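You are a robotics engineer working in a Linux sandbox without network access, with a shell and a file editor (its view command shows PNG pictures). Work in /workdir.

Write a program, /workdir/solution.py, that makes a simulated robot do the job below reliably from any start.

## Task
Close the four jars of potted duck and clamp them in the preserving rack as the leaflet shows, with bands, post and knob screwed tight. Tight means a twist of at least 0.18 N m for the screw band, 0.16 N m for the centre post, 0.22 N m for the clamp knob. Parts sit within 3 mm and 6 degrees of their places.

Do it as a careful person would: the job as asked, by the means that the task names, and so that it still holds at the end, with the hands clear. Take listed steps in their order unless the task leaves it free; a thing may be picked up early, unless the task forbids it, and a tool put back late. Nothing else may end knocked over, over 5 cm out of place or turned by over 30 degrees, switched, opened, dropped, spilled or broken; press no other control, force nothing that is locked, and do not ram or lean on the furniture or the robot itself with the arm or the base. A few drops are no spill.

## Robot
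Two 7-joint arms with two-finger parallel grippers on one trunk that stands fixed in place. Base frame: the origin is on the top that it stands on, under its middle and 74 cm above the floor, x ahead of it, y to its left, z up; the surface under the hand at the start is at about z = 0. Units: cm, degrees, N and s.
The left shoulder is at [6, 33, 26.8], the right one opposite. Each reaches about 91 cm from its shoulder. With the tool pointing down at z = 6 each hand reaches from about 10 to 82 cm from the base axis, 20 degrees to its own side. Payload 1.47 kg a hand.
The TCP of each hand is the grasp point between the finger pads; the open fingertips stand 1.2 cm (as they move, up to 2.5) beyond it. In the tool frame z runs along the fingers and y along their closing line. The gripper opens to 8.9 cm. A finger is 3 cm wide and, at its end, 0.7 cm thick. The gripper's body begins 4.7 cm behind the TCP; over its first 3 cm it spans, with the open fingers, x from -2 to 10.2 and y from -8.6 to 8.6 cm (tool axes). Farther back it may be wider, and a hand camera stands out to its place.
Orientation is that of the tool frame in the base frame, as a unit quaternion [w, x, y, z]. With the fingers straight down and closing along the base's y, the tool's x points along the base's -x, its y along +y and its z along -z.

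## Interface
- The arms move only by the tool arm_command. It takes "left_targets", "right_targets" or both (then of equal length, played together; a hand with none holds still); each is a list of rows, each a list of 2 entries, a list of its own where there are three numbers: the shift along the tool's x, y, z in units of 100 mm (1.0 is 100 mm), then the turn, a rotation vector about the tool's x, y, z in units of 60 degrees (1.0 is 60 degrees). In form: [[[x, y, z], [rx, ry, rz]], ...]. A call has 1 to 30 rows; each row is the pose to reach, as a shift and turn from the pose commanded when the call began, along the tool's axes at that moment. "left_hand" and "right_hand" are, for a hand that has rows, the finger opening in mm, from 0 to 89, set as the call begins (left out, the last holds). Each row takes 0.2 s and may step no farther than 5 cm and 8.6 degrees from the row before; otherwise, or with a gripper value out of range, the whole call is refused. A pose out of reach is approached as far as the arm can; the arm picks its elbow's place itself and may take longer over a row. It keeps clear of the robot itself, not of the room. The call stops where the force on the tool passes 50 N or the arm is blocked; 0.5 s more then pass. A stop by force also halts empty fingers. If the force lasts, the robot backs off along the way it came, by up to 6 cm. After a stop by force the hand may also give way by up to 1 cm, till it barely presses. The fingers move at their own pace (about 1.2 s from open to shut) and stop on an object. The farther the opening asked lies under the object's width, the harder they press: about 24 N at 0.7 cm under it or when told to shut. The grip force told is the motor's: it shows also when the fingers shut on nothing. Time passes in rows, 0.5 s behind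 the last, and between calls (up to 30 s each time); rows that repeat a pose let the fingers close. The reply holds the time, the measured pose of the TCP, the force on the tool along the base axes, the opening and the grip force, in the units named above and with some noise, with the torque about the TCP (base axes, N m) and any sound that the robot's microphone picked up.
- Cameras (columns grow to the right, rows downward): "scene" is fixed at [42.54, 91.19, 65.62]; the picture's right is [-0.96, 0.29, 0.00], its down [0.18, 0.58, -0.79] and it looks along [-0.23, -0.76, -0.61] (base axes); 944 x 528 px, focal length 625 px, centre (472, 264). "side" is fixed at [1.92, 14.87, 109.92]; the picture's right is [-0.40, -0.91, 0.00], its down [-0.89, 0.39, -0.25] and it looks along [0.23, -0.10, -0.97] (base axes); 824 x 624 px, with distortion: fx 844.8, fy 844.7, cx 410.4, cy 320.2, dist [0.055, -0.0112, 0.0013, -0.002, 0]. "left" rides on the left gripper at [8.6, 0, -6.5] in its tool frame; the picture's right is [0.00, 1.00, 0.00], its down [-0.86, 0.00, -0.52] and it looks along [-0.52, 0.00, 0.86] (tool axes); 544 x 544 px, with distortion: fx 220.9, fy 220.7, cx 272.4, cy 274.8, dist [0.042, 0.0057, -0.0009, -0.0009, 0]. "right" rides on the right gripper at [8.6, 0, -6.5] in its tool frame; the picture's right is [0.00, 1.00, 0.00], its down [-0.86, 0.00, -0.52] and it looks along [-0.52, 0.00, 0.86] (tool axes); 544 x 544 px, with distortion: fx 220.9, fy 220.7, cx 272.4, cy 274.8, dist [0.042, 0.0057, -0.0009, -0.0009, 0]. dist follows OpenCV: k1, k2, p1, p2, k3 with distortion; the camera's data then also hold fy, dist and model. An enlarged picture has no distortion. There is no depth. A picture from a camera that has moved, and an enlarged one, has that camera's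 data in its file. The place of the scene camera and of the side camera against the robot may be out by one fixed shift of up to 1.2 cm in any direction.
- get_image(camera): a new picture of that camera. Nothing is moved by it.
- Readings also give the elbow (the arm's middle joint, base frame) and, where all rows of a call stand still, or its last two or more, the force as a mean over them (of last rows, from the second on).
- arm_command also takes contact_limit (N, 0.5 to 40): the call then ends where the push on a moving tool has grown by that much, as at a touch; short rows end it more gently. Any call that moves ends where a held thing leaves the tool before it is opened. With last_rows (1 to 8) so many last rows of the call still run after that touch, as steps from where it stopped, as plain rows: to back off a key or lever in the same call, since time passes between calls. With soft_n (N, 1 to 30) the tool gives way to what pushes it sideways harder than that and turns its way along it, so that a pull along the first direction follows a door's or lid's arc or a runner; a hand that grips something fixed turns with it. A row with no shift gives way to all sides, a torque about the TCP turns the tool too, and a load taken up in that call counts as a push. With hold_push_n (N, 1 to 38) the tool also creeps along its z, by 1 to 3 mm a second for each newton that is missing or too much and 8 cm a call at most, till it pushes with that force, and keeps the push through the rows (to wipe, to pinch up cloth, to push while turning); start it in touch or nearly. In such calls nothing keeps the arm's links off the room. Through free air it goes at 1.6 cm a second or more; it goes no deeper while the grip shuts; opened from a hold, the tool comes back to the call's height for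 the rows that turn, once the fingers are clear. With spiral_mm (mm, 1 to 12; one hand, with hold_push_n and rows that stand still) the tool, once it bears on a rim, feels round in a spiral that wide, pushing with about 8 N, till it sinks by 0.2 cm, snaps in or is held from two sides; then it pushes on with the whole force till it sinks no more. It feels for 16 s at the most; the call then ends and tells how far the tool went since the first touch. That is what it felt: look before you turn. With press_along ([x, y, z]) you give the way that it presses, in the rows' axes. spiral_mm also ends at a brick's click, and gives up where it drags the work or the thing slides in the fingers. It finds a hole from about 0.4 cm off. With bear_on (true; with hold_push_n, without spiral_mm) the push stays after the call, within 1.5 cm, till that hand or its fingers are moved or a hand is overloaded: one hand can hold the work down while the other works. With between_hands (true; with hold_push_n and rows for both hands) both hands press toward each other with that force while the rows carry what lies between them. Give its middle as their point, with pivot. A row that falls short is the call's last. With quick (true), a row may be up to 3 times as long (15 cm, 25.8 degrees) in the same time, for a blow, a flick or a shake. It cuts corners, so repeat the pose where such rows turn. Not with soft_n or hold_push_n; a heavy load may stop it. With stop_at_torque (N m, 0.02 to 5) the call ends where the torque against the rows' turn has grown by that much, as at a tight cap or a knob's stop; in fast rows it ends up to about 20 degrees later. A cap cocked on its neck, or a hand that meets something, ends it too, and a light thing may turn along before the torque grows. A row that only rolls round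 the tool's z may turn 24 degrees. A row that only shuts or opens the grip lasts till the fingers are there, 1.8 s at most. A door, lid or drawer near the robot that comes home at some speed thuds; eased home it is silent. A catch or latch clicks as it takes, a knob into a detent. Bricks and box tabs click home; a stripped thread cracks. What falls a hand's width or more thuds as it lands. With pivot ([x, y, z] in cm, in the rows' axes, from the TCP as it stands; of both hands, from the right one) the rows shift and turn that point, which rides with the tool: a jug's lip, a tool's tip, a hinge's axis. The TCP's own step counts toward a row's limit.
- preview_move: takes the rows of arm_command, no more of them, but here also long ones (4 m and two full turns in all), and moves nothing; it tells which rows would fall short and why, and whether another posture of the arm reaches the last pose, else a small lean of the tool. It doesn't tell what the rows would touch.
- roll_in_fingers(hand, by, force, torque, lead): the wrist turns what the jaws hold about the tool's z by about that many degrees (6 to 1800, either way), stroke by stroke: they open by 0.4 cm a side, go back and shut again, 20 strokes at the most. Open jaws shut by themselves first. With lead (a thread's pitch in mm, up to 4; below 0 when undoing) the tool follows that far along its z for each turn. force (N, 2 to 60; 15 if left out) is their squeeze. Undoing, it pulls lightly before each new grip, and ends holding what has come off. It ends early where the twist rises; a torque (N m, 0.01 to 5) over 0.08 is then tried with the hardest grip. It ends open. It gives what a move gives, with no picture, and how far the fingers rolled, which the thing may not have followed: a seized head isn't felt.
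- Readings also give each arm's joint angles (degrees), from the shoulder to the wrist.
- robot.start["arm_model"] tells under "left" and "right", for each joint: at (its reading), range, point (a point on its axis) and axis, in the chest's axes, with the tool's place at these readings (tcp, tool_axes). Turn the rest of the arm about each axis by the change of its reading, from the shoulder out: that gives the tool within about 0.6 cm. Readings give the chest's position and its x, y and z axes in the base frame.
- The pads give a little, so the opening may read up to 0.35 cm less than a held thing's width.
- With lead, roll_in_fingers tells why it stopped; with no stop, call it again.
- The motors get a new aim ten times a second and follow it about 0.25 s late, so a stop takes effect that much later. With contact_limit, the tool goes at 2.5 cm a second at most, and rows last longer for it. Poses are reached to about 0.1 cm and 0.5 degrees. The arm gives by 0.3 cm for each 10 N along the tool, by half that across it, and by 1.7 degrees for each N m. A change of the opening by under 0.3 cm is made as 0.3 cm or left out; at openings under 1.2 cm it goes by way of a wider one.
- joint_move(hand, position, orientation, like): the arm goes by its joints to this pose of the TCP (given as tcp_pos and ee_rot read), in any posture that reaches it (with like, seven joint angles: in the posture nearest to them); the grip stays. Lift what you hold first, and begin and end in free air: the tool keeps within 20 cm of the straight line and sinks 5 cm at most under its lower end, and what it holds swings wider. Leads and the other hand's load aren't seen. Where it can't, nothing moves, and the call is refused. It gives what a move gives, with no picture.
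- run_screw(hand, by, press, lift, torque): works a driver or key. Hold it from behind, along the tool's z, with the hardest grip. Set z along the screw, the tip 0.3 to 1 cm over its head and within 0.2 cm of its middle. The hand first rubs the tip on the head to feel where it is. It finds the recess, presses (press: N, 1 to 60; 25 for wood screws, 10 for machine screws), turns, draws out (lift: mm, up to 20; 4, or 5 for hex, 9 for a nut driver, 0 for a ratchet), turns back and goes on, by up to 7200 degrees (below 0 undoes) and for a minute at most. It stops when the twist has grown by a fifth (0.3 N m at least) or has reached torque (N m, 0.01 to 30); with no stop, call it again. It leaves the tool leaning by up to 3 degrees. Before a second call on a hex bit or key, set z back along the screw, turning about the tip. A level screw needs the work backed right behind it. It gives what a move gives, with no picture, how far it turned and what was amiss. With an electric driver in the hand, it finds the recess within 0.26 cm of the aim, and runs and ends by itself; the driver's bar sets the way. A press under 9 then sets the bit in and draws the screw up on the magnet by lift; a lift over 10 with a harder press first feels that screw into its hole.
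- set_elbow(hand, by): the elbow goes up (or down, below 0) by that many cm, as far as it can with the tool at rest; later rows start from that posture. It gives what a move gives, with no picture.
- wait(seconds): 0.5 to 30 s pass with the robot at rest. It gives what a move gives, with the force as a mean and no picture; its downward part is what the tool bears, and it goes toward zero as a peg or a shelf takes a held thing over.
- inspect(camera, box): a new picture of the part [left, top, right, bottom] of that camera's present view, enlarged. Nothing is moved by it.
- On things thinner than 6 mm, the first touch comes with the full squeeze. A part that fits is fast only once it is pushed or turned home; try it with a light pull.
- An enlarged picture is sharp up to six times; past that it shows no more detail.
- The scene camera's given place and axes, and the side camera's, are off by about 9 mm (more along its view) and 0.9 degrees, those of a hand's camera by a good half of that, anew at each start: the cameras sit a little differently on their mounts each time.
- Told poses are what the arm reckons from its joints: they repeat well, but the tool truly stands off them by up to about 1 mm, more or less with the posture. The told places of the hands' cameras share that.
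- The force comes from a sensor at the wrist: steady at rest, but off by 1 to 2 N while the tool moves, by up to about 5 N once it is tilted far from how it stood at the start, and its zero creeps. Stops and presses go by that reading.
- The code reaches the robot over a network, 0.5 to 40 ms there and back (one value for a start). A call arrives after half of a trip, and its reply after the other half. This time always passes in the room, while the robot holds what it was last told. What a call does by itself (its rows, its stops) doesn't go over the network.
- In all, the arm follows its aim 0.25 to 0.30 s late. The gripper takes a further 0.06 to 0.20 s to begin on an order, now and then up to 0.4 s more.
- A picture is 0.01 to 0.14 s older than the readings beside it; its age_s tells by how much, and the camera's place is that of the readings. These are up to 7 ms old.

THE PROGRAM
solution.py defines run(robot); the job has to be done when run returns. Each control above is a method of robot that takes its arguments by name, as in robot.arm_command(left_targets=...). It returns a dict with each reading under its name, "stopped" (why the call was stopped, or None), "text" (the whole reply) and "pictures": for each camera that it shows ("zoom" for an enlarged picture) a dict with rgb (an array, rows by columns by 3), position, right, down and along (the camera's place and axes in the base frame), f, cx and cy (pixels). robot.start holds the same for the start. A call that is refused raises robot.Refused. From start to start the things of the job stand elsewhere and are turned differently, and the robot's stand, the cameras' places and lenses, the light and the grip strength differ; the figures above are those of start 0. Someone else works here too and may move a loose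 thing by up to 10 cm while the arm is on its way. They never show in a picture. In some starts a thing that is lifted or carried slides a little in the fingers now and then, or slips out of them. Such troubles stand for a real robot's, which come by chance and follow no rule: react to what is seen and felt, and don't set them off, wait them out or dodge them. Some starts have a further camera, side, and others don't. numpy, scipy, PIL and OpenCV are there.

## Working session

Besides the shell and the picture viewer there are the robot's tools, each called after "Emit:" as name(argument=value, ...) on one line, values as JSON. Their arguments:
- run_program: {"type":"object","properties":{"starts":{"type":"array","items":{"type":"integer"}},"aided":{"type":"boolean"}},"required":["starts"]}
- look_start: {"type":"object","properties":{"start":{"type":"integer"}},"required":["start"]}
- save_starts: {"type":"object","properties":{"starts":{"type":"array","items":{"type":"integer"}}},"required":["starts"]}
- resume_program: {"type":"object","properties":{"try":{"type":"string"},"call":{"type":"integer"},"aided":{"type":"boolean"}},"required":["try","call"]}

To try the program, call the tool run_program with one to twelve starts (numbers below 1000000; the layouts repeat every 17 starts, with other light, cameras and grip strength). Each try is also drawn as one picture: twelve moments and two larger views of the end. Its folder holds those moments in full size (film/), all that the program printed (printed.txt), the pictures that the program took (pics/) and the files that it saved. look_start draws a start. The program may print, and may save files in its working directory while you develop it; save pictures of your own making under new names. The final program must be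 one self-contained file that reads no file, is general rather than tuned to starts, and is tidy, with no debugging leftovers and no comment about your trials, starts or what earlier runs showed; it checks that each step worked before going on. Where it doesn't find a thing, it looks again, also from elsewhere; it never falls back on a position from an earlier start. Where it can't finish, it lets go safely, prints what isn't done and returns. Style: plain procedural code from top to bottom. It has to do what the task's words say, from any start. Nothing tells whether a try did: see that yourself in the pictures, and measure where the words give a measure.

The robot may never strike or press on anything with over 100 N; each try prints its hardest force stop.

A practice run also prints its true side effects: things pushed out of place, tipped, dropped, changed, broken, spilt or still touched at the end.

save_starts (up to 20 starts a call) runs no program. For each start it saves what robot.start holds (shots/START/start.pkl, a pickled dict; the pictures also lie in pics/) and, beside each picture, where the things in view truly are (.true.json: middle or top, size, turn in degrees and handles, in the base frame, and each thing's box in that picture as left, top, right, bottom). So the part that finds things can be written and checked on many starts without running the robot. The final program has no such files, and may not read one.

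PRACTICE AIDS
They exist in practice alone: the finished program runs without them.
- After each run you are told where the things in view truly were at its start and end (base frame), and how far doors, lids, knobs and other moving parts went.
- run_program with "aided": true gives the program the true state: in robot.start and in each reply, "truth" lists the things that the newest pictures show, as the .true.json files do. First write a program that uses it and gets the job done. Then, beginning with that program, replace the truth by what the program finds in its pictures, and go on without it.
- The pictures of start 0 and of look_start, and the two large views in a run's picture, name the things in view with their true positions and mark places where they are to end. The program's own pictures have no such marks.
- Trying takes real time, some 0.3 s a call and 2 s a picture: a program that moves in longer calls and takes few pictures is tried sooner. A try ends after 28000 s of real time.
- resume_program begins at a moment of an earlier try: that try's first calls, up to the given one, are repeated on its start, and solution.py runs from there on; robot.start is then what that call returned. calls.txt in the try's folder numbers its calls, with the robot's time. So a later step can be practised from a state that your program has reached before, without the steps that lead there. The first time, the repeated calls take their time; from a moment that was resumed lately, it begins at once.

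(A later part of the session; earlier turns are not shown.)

Emit:
run_program(starts=[4,5,6,7,9,12,13,15], aided=true)

```text
start 4: the program ran to its end; ended at 901 s after 435 calls; force stops 0; side effects: none; picture: runs/020_start4/film.png
truly, at the start (base frame, cm): preserving rack middle [35.2, 15.9, 1.0], turned -97.0 degrees; potted duck jar middle [32.0, 43.9, 4.5], turned -101.0 degrees; glass lid middle [26.2, -1.0, 1.6], turned -90.0 degrees; potted duck jar middle [32.8, 58.4, 4.1], turned -108.0 degrees; glass lid middle [24.1, -11.6, 1.6], turned -137.0 degrees; potted duck jar middle [29.7, 34.9, 4.5], turned 2.0 degrees; glass lid middle [18.7, -0.7, 0.7], turned 10.0 degrees; potted duck jar middle [41.4, 32.0, 4.5], turned -127.0 degrees; glass lid middle [14.9, -21.4, 0.7], turned -144.0 degrees; hold-down cross middle [43.8, -6.0, 1.8], turned -90.0 degrees; screw band middle [48.8, -24.2, 2.0], turned 58.0 degrees; screw band middle [33.2, -8.8, 2.0], turned 90.0 degrees; screw band middle [33.2, -16.6, 2.0], turned 90.0 degrees; screw band middle [31.3, -28.8, 1.8], turned -154.0 degrees; centre post middle [39.8, 53.0, 6.4], turned 90.0 degrees; clamp knob middle [43.9, -16.5, 2.0], turned 153.0 degrees
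truly, at the end (base frame, cm): preserving rack middle [35.2, 15.8, 1.0], turned -97.0 degrees; potted duck jar middle [30.6, 12.1, 4.3], turned 57.0 degrees; glass lid middle [40.1, 19.7, 7.9], turned 8.0 degrees; potted duck jar middle [31.5, 20.5, 4.3], turned -98.0 degrees; glass lid middle [31.6, 20.5, 7.9], turned 36.0 degrees; potted duck jar middle [39.1, 11.1, 4.3], turned -35.0 degrees; glass lid middle [39.2, 11.1, 7.9], turned 16.0 degrees; potted duck jar middle [40.1, 19.7, 4.3], turned -46.0 degrees; glass lid middle [30.6, 12.1, 7.9], turned -120.0 degrees; hold-down cross middle [43.8, -6.0, 1.8], turned -90.0 degrees; screw band middle [40.1, 19.7, 8.1], turned 140.0 degrees; screw band middle [33.2, -8.8, 2.0], turned 90.0 degrees; screw band middle [33.2, -16.6, 2.0], turned 90.0 degrees; screw band middle [31.3, -28.8, 1.8], turned -154.0 degrees; centre post middle [35.2, 15.8, 6.2], turned -126.0 degrees; clamp knob middle [43.9, -16.5, 2.0], turned 153.0 degrees
---------------------------------------------------------------------------------------------------------------------------------------------------------------------------------------------------------------------------------------------------------------------------------------------------------------------------------------------------------------------------------------------------------------------------------------------------------------------------------------------------------------------------------------------------------------------------------------------------------------------------------------------------------------------------------------------------------------------------------------------------------------------------------------------------------------------------------------------------------------------------------------------------------------------------------------------------------------------------------------------------------------------------------------------------------------------------------------------------------------------------------------------------------------------------------------------------------------------------------------------------------------------------------------------------------------------------------------------------------------------------------------------------------------------------------------------------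------------------------------------------------------------------------------------------------------------------------------------------------------------------------------------------------------------------------------------------------------------------------------------------------------------------------------------------------------------------------------------------------------------------------------------------------------------------------------------------------------------------------------------------------------------------------------------------------------------------------------------------------------------------------------------------------------------------------------------------------------------------------------------------------------------------------------------------------------------------------------------------------------------------------------------------------------------------------------------------------------------------------------------------------------------------------------------------------------------------------------------------------

start 5: the program ran to its end; ended at 993 s after 474 calls; force stops 0; side effects: none; picture: runs/020_start5/film.png
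truly, at the start (base frame, cm): preserving rack middle [36.5, 22.2, 1.0], turned -83.0 degrees; potted duck jar middle [39.5, 51.0, 4.5], turned -167.0 degrees; glass lid middle [16.7, -5.5, 0.7], turned -43.0 degrees; potted duck jar middle [28.4, 46.6, 4.5], turned 160.0 degrees; glass lid middle [26.3, -12.1, 1.6], turned -171.0 degrees; potted duck jar middle [28.7, 60.0, 4.5], turned -179.0 degrees; glass lid middle [6.4, -13.7, 0.7], turned 103.0 degrees; potted duck jar middle [37.5, 40.5, 4.5], turned -130.0 degrees; glass lid middle [10.8, 5.1, 0.7], turned 127.0 degrees; hold-down cross middle [43.8, -1.0, 1.8], turned -90.0 degrees; screw band middle [32.6, 5.9, 2.0], turned -95.0 degrees; screw band middle [51.8, -12.4, 1.7], turned 67.0 degrees; screw band middle [33.2, -11.6, 2.0], turned 90.0 degrees; screw band middle [46.4, -22.7, 2.0], turned -103.0 degrees; centre post middle [39.8, 58.0, 6.4], turned 90.0 degrees; clamp knob middle [35.9, -20.2, 2.0], turned 154.0 degrees
truly, at the end (base frame, cm): preserving rack middle [36.5, 22.1, 1.0], turned -83.0 degrees; potted duck jar middle [32.9, 17.3, 4.3], turned 126.0 degrees; glass lid middle [31.9, 25.9, 7.9], turned -108.0 degrees; potted duck jar middle [41.4, 18.4, 4.3], turned -177.0 degrees; glass lid middle [40.4, 26.9, 7.9], turned -147.0 degrees; potted duck jar middle [31.8, 25.9, 4.3], turned 113.0 degrees; glass lid middle [41.5, 18.3, 7.9], turned -69.0 degrees; potted duck jar middle [40.4, 26.9, 4.3], turned 107.0 degrees; glass lid middle [32.9, 17.3, 7.9], turned 150.0 degrees; hold-down cross middle [43.8, -1.0, 1.8], turned -90.0 degrees; screw band middle [32.6, 5.9, 2.0], turned -95.0 degrees; screw band middle [51.8, -12.4, 1.7], turned 67.0 degrees; screw band middle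 [40.4, 26.9, 8.0], turned -69.0 degrees; screw band middle [46.4, -22.7, 2.0], turned -103.0 degrees; centre post middle [36.5, 22.1, 6.2], turned 85.0 degrees; clamp knob middle [35.9, -20.2, 2.0], turned 154.0 degrees
-------------------------------------------------------------------------------------------------------------------------------------------------------------------------------------------------------------------------------------------------------------------------------------------------------------------------------------------------------------------------------------------------------------------------------------------------------------------------------------------------------------------------------------------------------------------------------------------------------------------------------------------------------------------------------------------------------------------------------------------------------------------------------------------------------------------------------------------------------------------------------------------------------------------------------------------------------------------------------------------------------------------------------------------------------------------------------------------------------------------------------------------------------------------------------------------------------------------------------------------------------------------------------------------------------------------------------------------------------------------------------------------------------------------------------------------------------------------------------------------------------------------------------------------------------------------------------------------------------------------------------------------------------------------------------------------------------------------------------------------------------------------------------------------------------------------------------------------------------------------------------------------------------------------------------------------------------------------------------------------------------------------------------------------------------------------------------------------------------------------------------------------------------------------------------------------------------------------------------------------------------------------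--------------------------------------------------------------------------------------------------------------------------------------------------------------------------------------------------------------------------------------------------------------------------------------------------------------------------------

start 6: the program ran to its end; ended at 887 s after 416 calls; force stops 0; side effects: none; picture: runs/020_start6/film.png
truly, at the start (base frame, cm): preserving rack middle [33.8, 10.2, 1.0], turned -85.0 degrees; potted duck jar middle [26.0, 48.7, 4.5], turned 31.0 degrees; glass lid middle [21.9, -5.8, 1.2], turned -82.0 degrees; potted duck jar middle [25.1, 30.3, 4.5], turned 94.0 degrees; glass lid middle [25.8, -22.8, 1.6], turned -155.0 degrees; potted duck jar middle [46.5, 28.0, 4.2], turned -165.0 degrees; glass lid middle [8.3, -16.9, 0.7], turned 79.0 degrees; potted duck jar middle [34.4, 27.8, 4.5], turned 142.0 degrees; glass lid middle [15.9, -24.8, 0.7], turned -35.0 degrees; hold-down cross middle [43.8, -11.0, 1.8], turned -90.0 degrees; screw band middle [33.2, -6.0, 2.0], turned 90.0 degrees; screw band middle [33.2, -13.8, 2.0], turned 90.0 degrees; screw band middle [48.6, -33.4, 1.7], turned -5.0 degrees; screw band middle [33.2, -29.4, 2.0], turned 90.0 degrees; centre post middle [39.8, 48.0, 6.4], turned 90.0 degrees; clamp knob middle [40.5, -29.1, 2.0], turned 118.0 degrees
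truly, at the end (base frame, cm): preserving rack middle [33.7, 10.2, 1.0], turned -85.0 degrees; potted duck jar middle [38.4, 6.2, 4.3], turned 36.0 degrees; glass lid middle [29.0, 14.1, 7.9], turned 11.0 degrees; potted duck jar middle [29.7, 5.6, 4.3], turned 159.0 degrees; glass lid middle [37.7, 14.9, 7.9], turned 164.0 degrees; potted duck jar middle [37.7, 14.9, 4.3], turned -71.0 degrees; glass lid middle [29.7, 5.5, 7.9], turned 173.0 degrees; potted duck jar middle [29.1, 14.1, 4.3], turned -168.0 degrees; glass lid middle [38.4, 6.2, 7.9], turned -30.0 degrees; hold-down cross middle [43.8, -11.0, 1.8], turned -90.0 degrees; screw band middle [33.2, -6.0, 2.0], turned 90.0 degrees; screw band middle [33.2, -13.8, 2.0], turned 90.0 degrees; screw band middle [48.6, -33.4, 1.7], turned -5.0 degrees; screw band middle [37.7, 14.9, 8.1], turned 35.0 degrees; centre post middle [33.7, 10.2, 6.2], turned -38.0 degrees; clamp knob middle [40.5, -29.1, 2.0], turned 118.0 degrees
-------------------------------------------------------------------------------------------------------------------------------------------------------------------------------------------------------------------------------------------------------------------------------------------------------------------------------------------------------------------------------------------------------------------------------------------------------------------------------------------------------------------------------------------------------------------------------------------------------------------------------------------------------------------------------------------------------------------------------------------------------------------------------------------------------------------------------------------------------------------------------------------------------------------------------------------------------------------------------------------------------------------------------------------------------------------------------------------------------------------------------------------------------------------------------------------------------------------------------------------------------------------------------------------------------------------------------------------------------------------------------------------------------------------------------------------------------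--------------------------------------------------------------------------------------------------------------------------------------------------------------------------------------------------------------------------------------------------------------------------------------------------------------------------------------------------------------------------------------------------------------------------------------------------------------------------------------------------------------------------------------------------------------------------------------------------------------------------------------------------------------------------------------------------------------------------------------------------------------------------------------------------------------------------------------------------------------------------------------------------------------------------------------------------------------------------------------------------------------------------------------------------------------------------------------------------------------------------------------------

start 7: the program ran to its end; ended at 2558 s after 1112 calls; force stops 0; side effects: none; picture: runs/020_start7/film.png
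truly, at the start (base frame, cm): preserving rack middle [40.2, 23.7, 1.0], turned -178.0 degrees; potted duck jar middle [29.0, 63.2, 4.2], turned 62.0 degrees; glass lid middle [25.8, -4.0, 1.6], turned 39.0 degrees; potted duck jar middle [28.7, 49.3, 4.5], turned 16.0 degrees; glass lid middle [8.4, -16.3, 0.7], turned -138.0 degrees; potted duck jar middle [38.8, 51.0, 4.5], turned -70.0 degrees; glass lid middle [11.4, 0.9, 0.7], turned 14.0 degrees; potted duck jar middle [36.2, 40.6, 4.5], turned 58.0 degrees; glass lid middle [25.9, -15.5, 1.6], turned 129.0 degrees; hold-down cross middle [43.8, -1.0, 1.8], turned -90.0 degrees; screw band middle [33.2, 4.0, 2.0], turned 90.0 degrees; screw band middle [33.2, -3.8, 2.0], turned 90.0 degrees; screw band middle [33.2, -11.6, 2.0], turned 90.0 degrees; screw band middle [50.0, -20.5, 2.0], turned 90.0 degrees; centre post middle [39.8, 58.0, 6.4], turned 90.0 degrees; clamp knob middle [42.1, -12.0, 2.0], turned 134.0 degrees
truly, at the end (base frame, cm): preserving rack middle [40.2, 23.6, 1.0], turned -178.0 degrees; potted duck jar middle [35.7, 27.9, 4.3], turned -86.0 degrees; glass lid middle [36.3, 19.1, 7.9], turned 39.0 degrees; potted duck jar middle [36.2, 19.1, 4.3], turned -161.0 degrees; glass lid middle [35.7, 27.9, 7.9], turned -137.0 degrees; potted duck jar middle [44.7, 19.4, 4.3], turned 97.0 degrees; glass lid middle [29.8, 21.0, 1.0], turned 134.0 degrees; potted duck jar middle [44.4, 28.1, 4.3], turned 163.0 degrees; glass lid middle [44.4, 28.0, 7.9], turned -83.0 degrees; hold-down cross middle [43.8, -1.0, 1.8], turned -90.0 degrees; screw band middle [33.2, 4.0, 2.0], turned 90.0 degrees; screw band middle [33.2, -3.8, 2.0], turned 90.0 degrees; screw band middle [33.2, -11.6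, 2.0], turned 90.0 degrees; screw band middle [50.0, -20.5, 2.0], turned 90.0 degrees; centre post middle [40.2, 23.6, 6.2], turned 112.0 degrees; clamp knob middle [42.1, -12.0, 2.0], turned 134.0 degrees
---------------------------------------------------------------------------------------------------------------------------------------------------------------------------------------------------------------------------------------------------------------------------------------------------------------------------------------------------------------------------------------------------------------------------------------------------------------------------------------------------------------------------------------------------------------------------------------------------------------------------------------------------------------------------------------------------------------------------------------------------------------------------------------------------------------------------------------------------------------------------------------------------------------------------------------------------------------------------------------------------------------------------------------------------------------------------------------------------------------------------------------------------------------------------------------------------------------------------------------------------------------------------------------------------------------------------------------------------------------------------------------------------------------------------------------------------------------------------------------------------------------------------------------------------------------------------------------------------------------------------------------------------------------------------------------------------------------------------------------------------------------------------------------------------------------------------------------------------------------------------------------------------------------------------------------------------------------------------------------------------------------------------------------------------------------------------------------------------------------------------------------------------------------------------------------------------------------------------------------------------------------------------------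------------------------------------------------------------------------------------------------------------------------------------------------------------------------------------------------------------------------------------------------------------------------------------------------------------------

start 9: the program ran to its end; ended at 990 s after 498 calls; force stops 0; side effects: none; picture: runs/020_start9/film.png
truly, at the start (base frame, cm): preserving rack middle [36.7, 6.4, 1.0], turned -92.0 degrees; potted duck jar middle [21.2, 35.4, 4.2], turned 10.0 degrees; glass lid middle [22.3, -20.1, 1.4], turned 108.0 degrees; potted duck jar middle [31.6, 32.6, 4.5], turned 5.0 degrees; glass lid middle [15.3, -9.7, 0.7], turned -18.0 degrees; potted duck jar middle [42.4, 34.4, 4.5], turned -32.0 degrees; glass lid middle [26.2, -26.6, 1.6], turned -90.0 degrees; potted duck jar middle [43.7, 25.6, 4.5], turned -117.0 degrees; glass lid middle [22.1, -35.2, 1.3], turned 171.0 degrees; hold-down cross middle [43.8, -16.0, 1.8], turned -90.0 degrees; screw band middle [33.2, -11.0, 2.0], turned 90.0 degrees; screw band middle [33.2, -18.8, 2.0], turned 90.0 degrees; screw band middle [33.2, -26.6, 2.0], turned 90.0 degrees; screw band middle [33.2, -34.4, 2.0], turned 90.0 degrees; centre post middle [39.8, 43.0, 6.4], turned 90.0 degrees; clamp knob middle [43.3, -35.5, 2.0], turned 161.0 degrees
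truly, at the end (base frame, cm): preserving rack middle [36.7, 6.5, 1.0], turned -92.0 degrees; potted duck jar middle [40.8, 2.1, 4.3], turned -52.0 degrees; glass lid middle [32.3, 2.2, 7.9], turned -178.0 degrees; potted duck jar middle [32.3, 2.3, 4.3], turned -42.0 degrees; glass lid middle [32.6, 10.8, 7.9], turned -93.0 degrees; potted duck jar middle [41.3, 10.7, 4.3], turned 56.0 degrees; glass lid middle [41.3, 10.7, 7.9], turned 178.0 degrees; potted duck jar middle [32.7, 10.9, 4.3], turned 91.0 degrees; glass lid middle [40.8, 2.1, 7.9], turned -117.0 degrees; hold-down cross middle [43.8, -16.0, 1.8], turned -90.0 degrees; screw band middle [41.3, 10.7, 8.1], turned -16.0 degrees; screw band middle [33.2, -18.8, 2.0], turned 90.0 degrees; screw band middle [33.2, -26.6, 2.0], turned 90.0 degrees; screw band middle [33.2, -34.4, 2.0], turned 90.0 degrees; centre post middle [36.7, 6.5, 6.2], turned -164.0 degrees; clamp knob middle [43.3, -35.5, 2.0], turned 161.0 degrees
-----------------------------------------------------------------------------------------------------------------------------------------------------------------------------------------------------------------------------------------------------------------------------------------------------------------------------------------------------------------------------------------------------------------------------------------------------------------------------------------------------------------------------------------------------------------------------------------------------------------------------------------------------------------------------------------------------------------------------------------------------------------------------------------------------------------------------------------------------------------------------------------------------------------------------------------------------------------------------------------------------------------------------------------------------------------------------------------------------------------------------------------------------------------------------------------------------------------------------------------------------------------------------------------------------------------------------------------------------------------------------------------------------------------------------------------------------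----------------------------------------------------------------------------------------------------------------------------------------------------------------------------------------------------------------------------------------------------------------------------------------------------------------------------------------------------------------------------------------------------------------------------------------------------------------------------------------------------------------------------------------------------------------------------------------------------------------------------------------------------------------------------------------------------------------------------------------------------------------------------------------------------------------------------------------------------------------------------------------------------------------------------------------------------------------------------------------------------------------------------------------------------------------------------------------------------------------------------------------------

start 12: the program ran to its end; ended at 885 s after 391 calls; force stops 0; side effects: none; picture: runs/020_start12/film.png
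truly, at the start (base frame, cm): preserving rack middle [31.0, 36.0, 1.0], turned -89.0 degrees; potted duck jar middle [38.9, 66.3, 4.5], turned -150.0 degrees; glass lid middle [21.2, 19.0, 1.6], turned -90.0 degrees; potted duck jar middle [25.3, 74.7, 4.5], turned -65.0 degrees; glass lid middle [20.1, 4.9, 1.6], turned 37.0 degrees; potted duck jar middle [41.9, 75.1, 4.1], turned -42.0 degrees; glass lid middle [1.1, 18.1, 0.7], turned 156.0 degrees; potted duck jar middle [22.2, 52.7, 4.5], turned 160.0 degrees; glass lid middle [10.8, 3.6, 0.7], turned 2.0 degrees; hold-down cross middle [38.8, 14.0, 1.8], turned -90.0 degrees; screw band middle [28.2, 19.0, 2.0], turned 90.0 degrees; screw band middle [28.2, 11.2, 2.0], turned 90.0 degrees; screw band middle [28.2, 3.4, 2.0], turned 90.0 degrees; screw band middle [29.7, -4.3, 2.0], turned 35.0 degrees; centre post middle [34.8, 73.0, 6.4], turned 90.0 degrees; clamp knob middle [46.8, -7.6, 1.1], turned -14.0 degrees
truly, at the end (base frame, cm): preserving rack middle [30.8, 35.9, 1.0], turned -89.0 degrees; potted duck jar middle [26.5, 31.6, 4.3], turned 35.0 degrees; glass lid middle [26.5, 40.2, 7.9], turned -60.0 degrees; potted duck jar middle [35.1, 40.4, 4.3], turned -20.0 degrees; glass lid middle [35.1, 40.4, 7.9], turned 8.0 degrees; potted duck jar middle [26.4, 40.2, 4.3], turned -174.0 degrees; glass lid middle [35.2, 31.7, 7.9], turned -63.0 degrees; potted duck jar middle [35.2, 31.6, 4.3], turned 71.0 degrees; glass lid middle [26.5, 31.6, 7.9], turned -116.0 degrees; hold-down cross middle [38.8, 14.0, 1.8], turned -90.0 degrees; screw band middle [28.2, 19.0, 2.0], turned 90.0 degrees; screw band middle [28.2, 11.2, 2.0], turned 90.0 degrees; screw band middle [28.2, 3.4, 2.0], turned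 90.0 degrees; screw band middle [35.1, 40.4, 8.1], turned 21.0 degrees; centre post middle [30.8, 35.9, 6.2], turned 20.0 degrees; clamp knob middle [46.8, -7.6, 1.1], turned -14.0 degrees
--------------------------------------------------------------------------------------------------------------------------------------------------------------------------------------------------------------------------------------------------------------------------------------------------------------------------------------------------------------------------------------------------------------------------------------------------------------------------------------------------------------------------------------------------------------------------------------------------------------------------------------------------------------------------------------------------------------------------------------------------------------------------------------------------------------------------------------------------------------------------------------------------------------------------------------------------------------------------------------------------------------------------------------------------------------------------------------------------------------------------------------------------------------------------------------------------------------------------------------------------------------------------------------------------------------------------------------------------------------------------------------------------------------------------------------------------------------------------------------------------------------------------------------------------------------------------------------------------------------------------------------------------------------------------------------------------------------------------------------------------------------------------------------------------------------------------------------------------------------------------------------------------------------------------------------------------------------------------------------------------------------------------------------------------------------------------------------------------------------------------------------------------------------------------------------------------------------------------------------------------------------------------------------------------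-------------------------------------------------------------------------------------------------------------------------------------------------------------------------------------------------------------------------------------------------------------------------------------------------

start 13: the program ran to its end; ended at 964 s after 460 calls; force stops 0; side effects: none; picture: runs/020_start13/film.png
truly, at the start (base frame, cm): preserving rack middle [34.2, 13.5, 1.0], turned -96.0 degrees; potted duck jar middle [21.0, 42.7, 4.1], turned -40.0 degrees; glass lid middle [23.3, -13.2, 1.6], turned -6.0 degrees; potted duck jar middle [24.5, 31.6, 4.5], turned -141.0 degrees; glass lid middle [2.8, -9.8, 0.7], turned 72.0 degrees; potted duck jar middle [35.9, 37.8, 4.5], turned 77.0 degrees; glass lid middle [12.9, -23.9, 0.7], turned 13.0 degrees; potted duck jar middle [34.1, 52.9, 4.2], turned -81.0 degrees; glass lid middle [26.2, -29.4, 1.6], turned -90.0 degrees; hold-down cross middle [43.8, -11.0, 1.8], turned -90.0 degrees; screw band middle [33.2, -6.0, 2.0], turned 90.0 degrees; screw band middle [47.6, -22.6, 2.0], turned -118.0 degrees; screw band middle [36.1, -24.4, 2.0], turned 106.0 degrees; screw band middle [33.3, -33.8, 1.8], turned 160.0 degrees; centre post middle [39.8, 48.0, 6.4], turned 90.0 degrees; clamp knob middle [44.7, -29.6, 2.0], turned -16.0 degrees
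truly, at the end (base frame, cm): preserving rack middle [34.1, 13.4, 1.0], turned -96.0 degrees; potted duck jar middle [38.1, 8.7, 4.3], turned -15.0 degrees; glass lid middle [30.4, 18.1, 7.9], turned 108.0 degrees; potted duck jar middle [29.3, 9.6, 4.3], turned -101.0 degrees; glass lid middle [29.3, 9.6, 7.9], turned -114.0 degrees; potted duck jar middle [38.8, 17.3, 4.3], turned -113.0 degrees; glass lid middle [38.0, 8.7, 7.9], turned 7.0 degrees; potted duck jar middle [30.4, 18.1, 4.3], turned -43.0 degrees; glass lid middle [38.9, 17.3, 7.9], turned -25.0 degrees; hold-down cross middle [43.8, -11.0, 1.8], turned -90.0 degrees; screw band middle [33.2, -6.0, 2.0], turned 90.0 degrees; screw band middle [38.8, 17.3, 8.1], turned 11.0 degrees; screw band middle [36.1, -24.4, 2.0], turned 106.0 degrees; screw band middle [33.3, -33.8, 1.8], turned 160.0 degrees; centre post middle [34.1, 13.4, 6.2], turned 152.0 degrees; clamp knob middle [44.7, -29.6, 2.0], turned -16.0 degrees
---------------------------------------------------------------------------------------------------------------------------------------------------------------------------------------------------------------------------------------------------------------------------------------------------------------------------------------------------------------------------------------------------------------------------------------------------------------------------------------------------------------------------------------------------------------------------------------------------------------------------------------------------------------------------------------------------------------------------------------------------------------------------------------------------------------------------------------------------------------------------------------------------------------------------------------------------------------------------------------------------------------------------------------------------------------------------------------------------------------------------------------------------------------------------------------------------------------------------------------------------------------------------------------------------------------------------------------------------------------------------------------------------------------------------------------------------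------------------------------------------------------------------------------------------------------------------------------------------------------------------------------------------------------------------------------------------------------------------------------------------------------------------------------------------------------------------------------------------------------------------------------------------------------------------------------------------------------------------------------------------------------------------------------------------------------------------------------------------------------------------------------------------------------------------------------------------------------------------------------------------------------------------------------------------------------------------------------------------------------------------------------------------------------------------------------------------------------------------------------------------------------------------------------------------------------------------------------------------------

start 15: the program ran to its end; ended at 956 s after 460 calls; force stops 0; side effects: none; picture: runs/020_start15/film.png
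truly, at the start (base frame, cm): preserving rack middle [34.2, 20.9, 1.0], turned -98.0 degrees; potted duck jar middle [28.3, 54.2, 4.5], turned -132.0 degrees; glass lid middle [18.6, 5.5, 0.7], turned -89.0 degrees; potted duck jar middle [21.1, 44.9, 4.1], turned -175.0 degrees; glass lid middle [25.9, -1.7, 1.6], turned 53.0 degrees; potted duck jar middle [46.3, 49.4, 4.2], turned 14.0 degrees; glass lid middle [8.3, -5.4, 0.7], turned 156.0 degrees; potted duck jar middle [44.4, 41.4, 4.5], turned 88.0 degrees; glass lid middle [15.9, -21.7, 0.7], turned 153.0 degrees; hold-down cross middle [44.0, -2.0, 1.8], turned -89.0 degrees; screw band middle [33.3, 2.9, 2.0], turned 91.0 degrees; screw band middle [33.5, -4.9, 2.0], turned 91.0 degrees; screw band middle [47.4, -23.6, 2.0], turned -20.0 degrees; screw band middle [33.7, -20.5, 2.0], turned 91.0 degrees; centre post middle [39.8, 58.0, 6.4], turned 90.0 degrees; clamp knob middle [40.9, -12.5, 2.0], turned -55.0 degrees
truly, at the end (base frame, cm): preserving rack middle [34.1, 20.9, 1.0], turned -98.0 degrees; potted duck jar middle [39.1, 24.5, 4.3], turned 129.0 degrees; glass lid middle [29.4, 17.2, 7.9], turned -20.0 degrees; potted duck jar middle [37.9, 16.1, 4.3], turned 101.0 degrees; glass lid middle [39.1, 24.5, 7.9], turned 89.0 degrees; potted duck jar middle [30.5, 25.7, 4.3], turned -84.0 degrees; glass lid middle [30.5, 25.6, 7.9], turned 167.0 degrees; potted duck jar middle [29.4, 17.1, 4.3], turned -100.0 degrees; glass lid middle [37.9, 16.1, 7.9], turned 100.0 degrees; hold-down cross middle [44.0, -2.0, 1.8], turned -89.0 degrees; screw band middle [33.3, 2.9, 2.0], turned 91.0 degrees; screw band middle [33.5, -4.9, 2.0], turned 91.0 degrees; screw band middle [47.4, -23.6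, 2.0], turned -20.0 degrees; screw band middle [39.1, 24.5, 8.1], turned -21.0 degrees; centre post middle [34.1, 20.9, 6.2], turned 28.0 degrees; clamp knob middle [40.9, -12.5, 2.0], turned -55.0 degrees
---------------------------------------------------------------------------------------------------------------------------------------------------------------------------------------------------------------------------------------------------------------------------------------------------------------------------------------------------------------------------------------------------------------------------------------------------------------------------------------------------------------------------------------------------------------------------------------------------------------------------------------------------------------------------------------------------------------------------------------------------------------------------------------------------------------------------------------------------------------------------------------------------------------------------------------------------------------------------------------------------------------------------------------------------------------------------------------------------------------------------------------------------------------------------------------------------------------------------------------------------------------------------------------------------------------------------------------------------------------------------------------------------------------------------------------------------------------------------------------------------------------------------------------------------------------------------------------------------------------------------------------------------------------------------------------------------------------------------------------------------------------------------------------------------------------------------------------------------------------------------------------------------------------------------------------------------------------------------------------------------------------------------------------------------------------------------------------------------------------------------------------------------------------------------------------------------------------------------------------------------------------------------------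------------------------------------------------------------------------------------------------------------------------------------------------------------------------------------------------------------------------------------------------------------------------------------------------------------------
```

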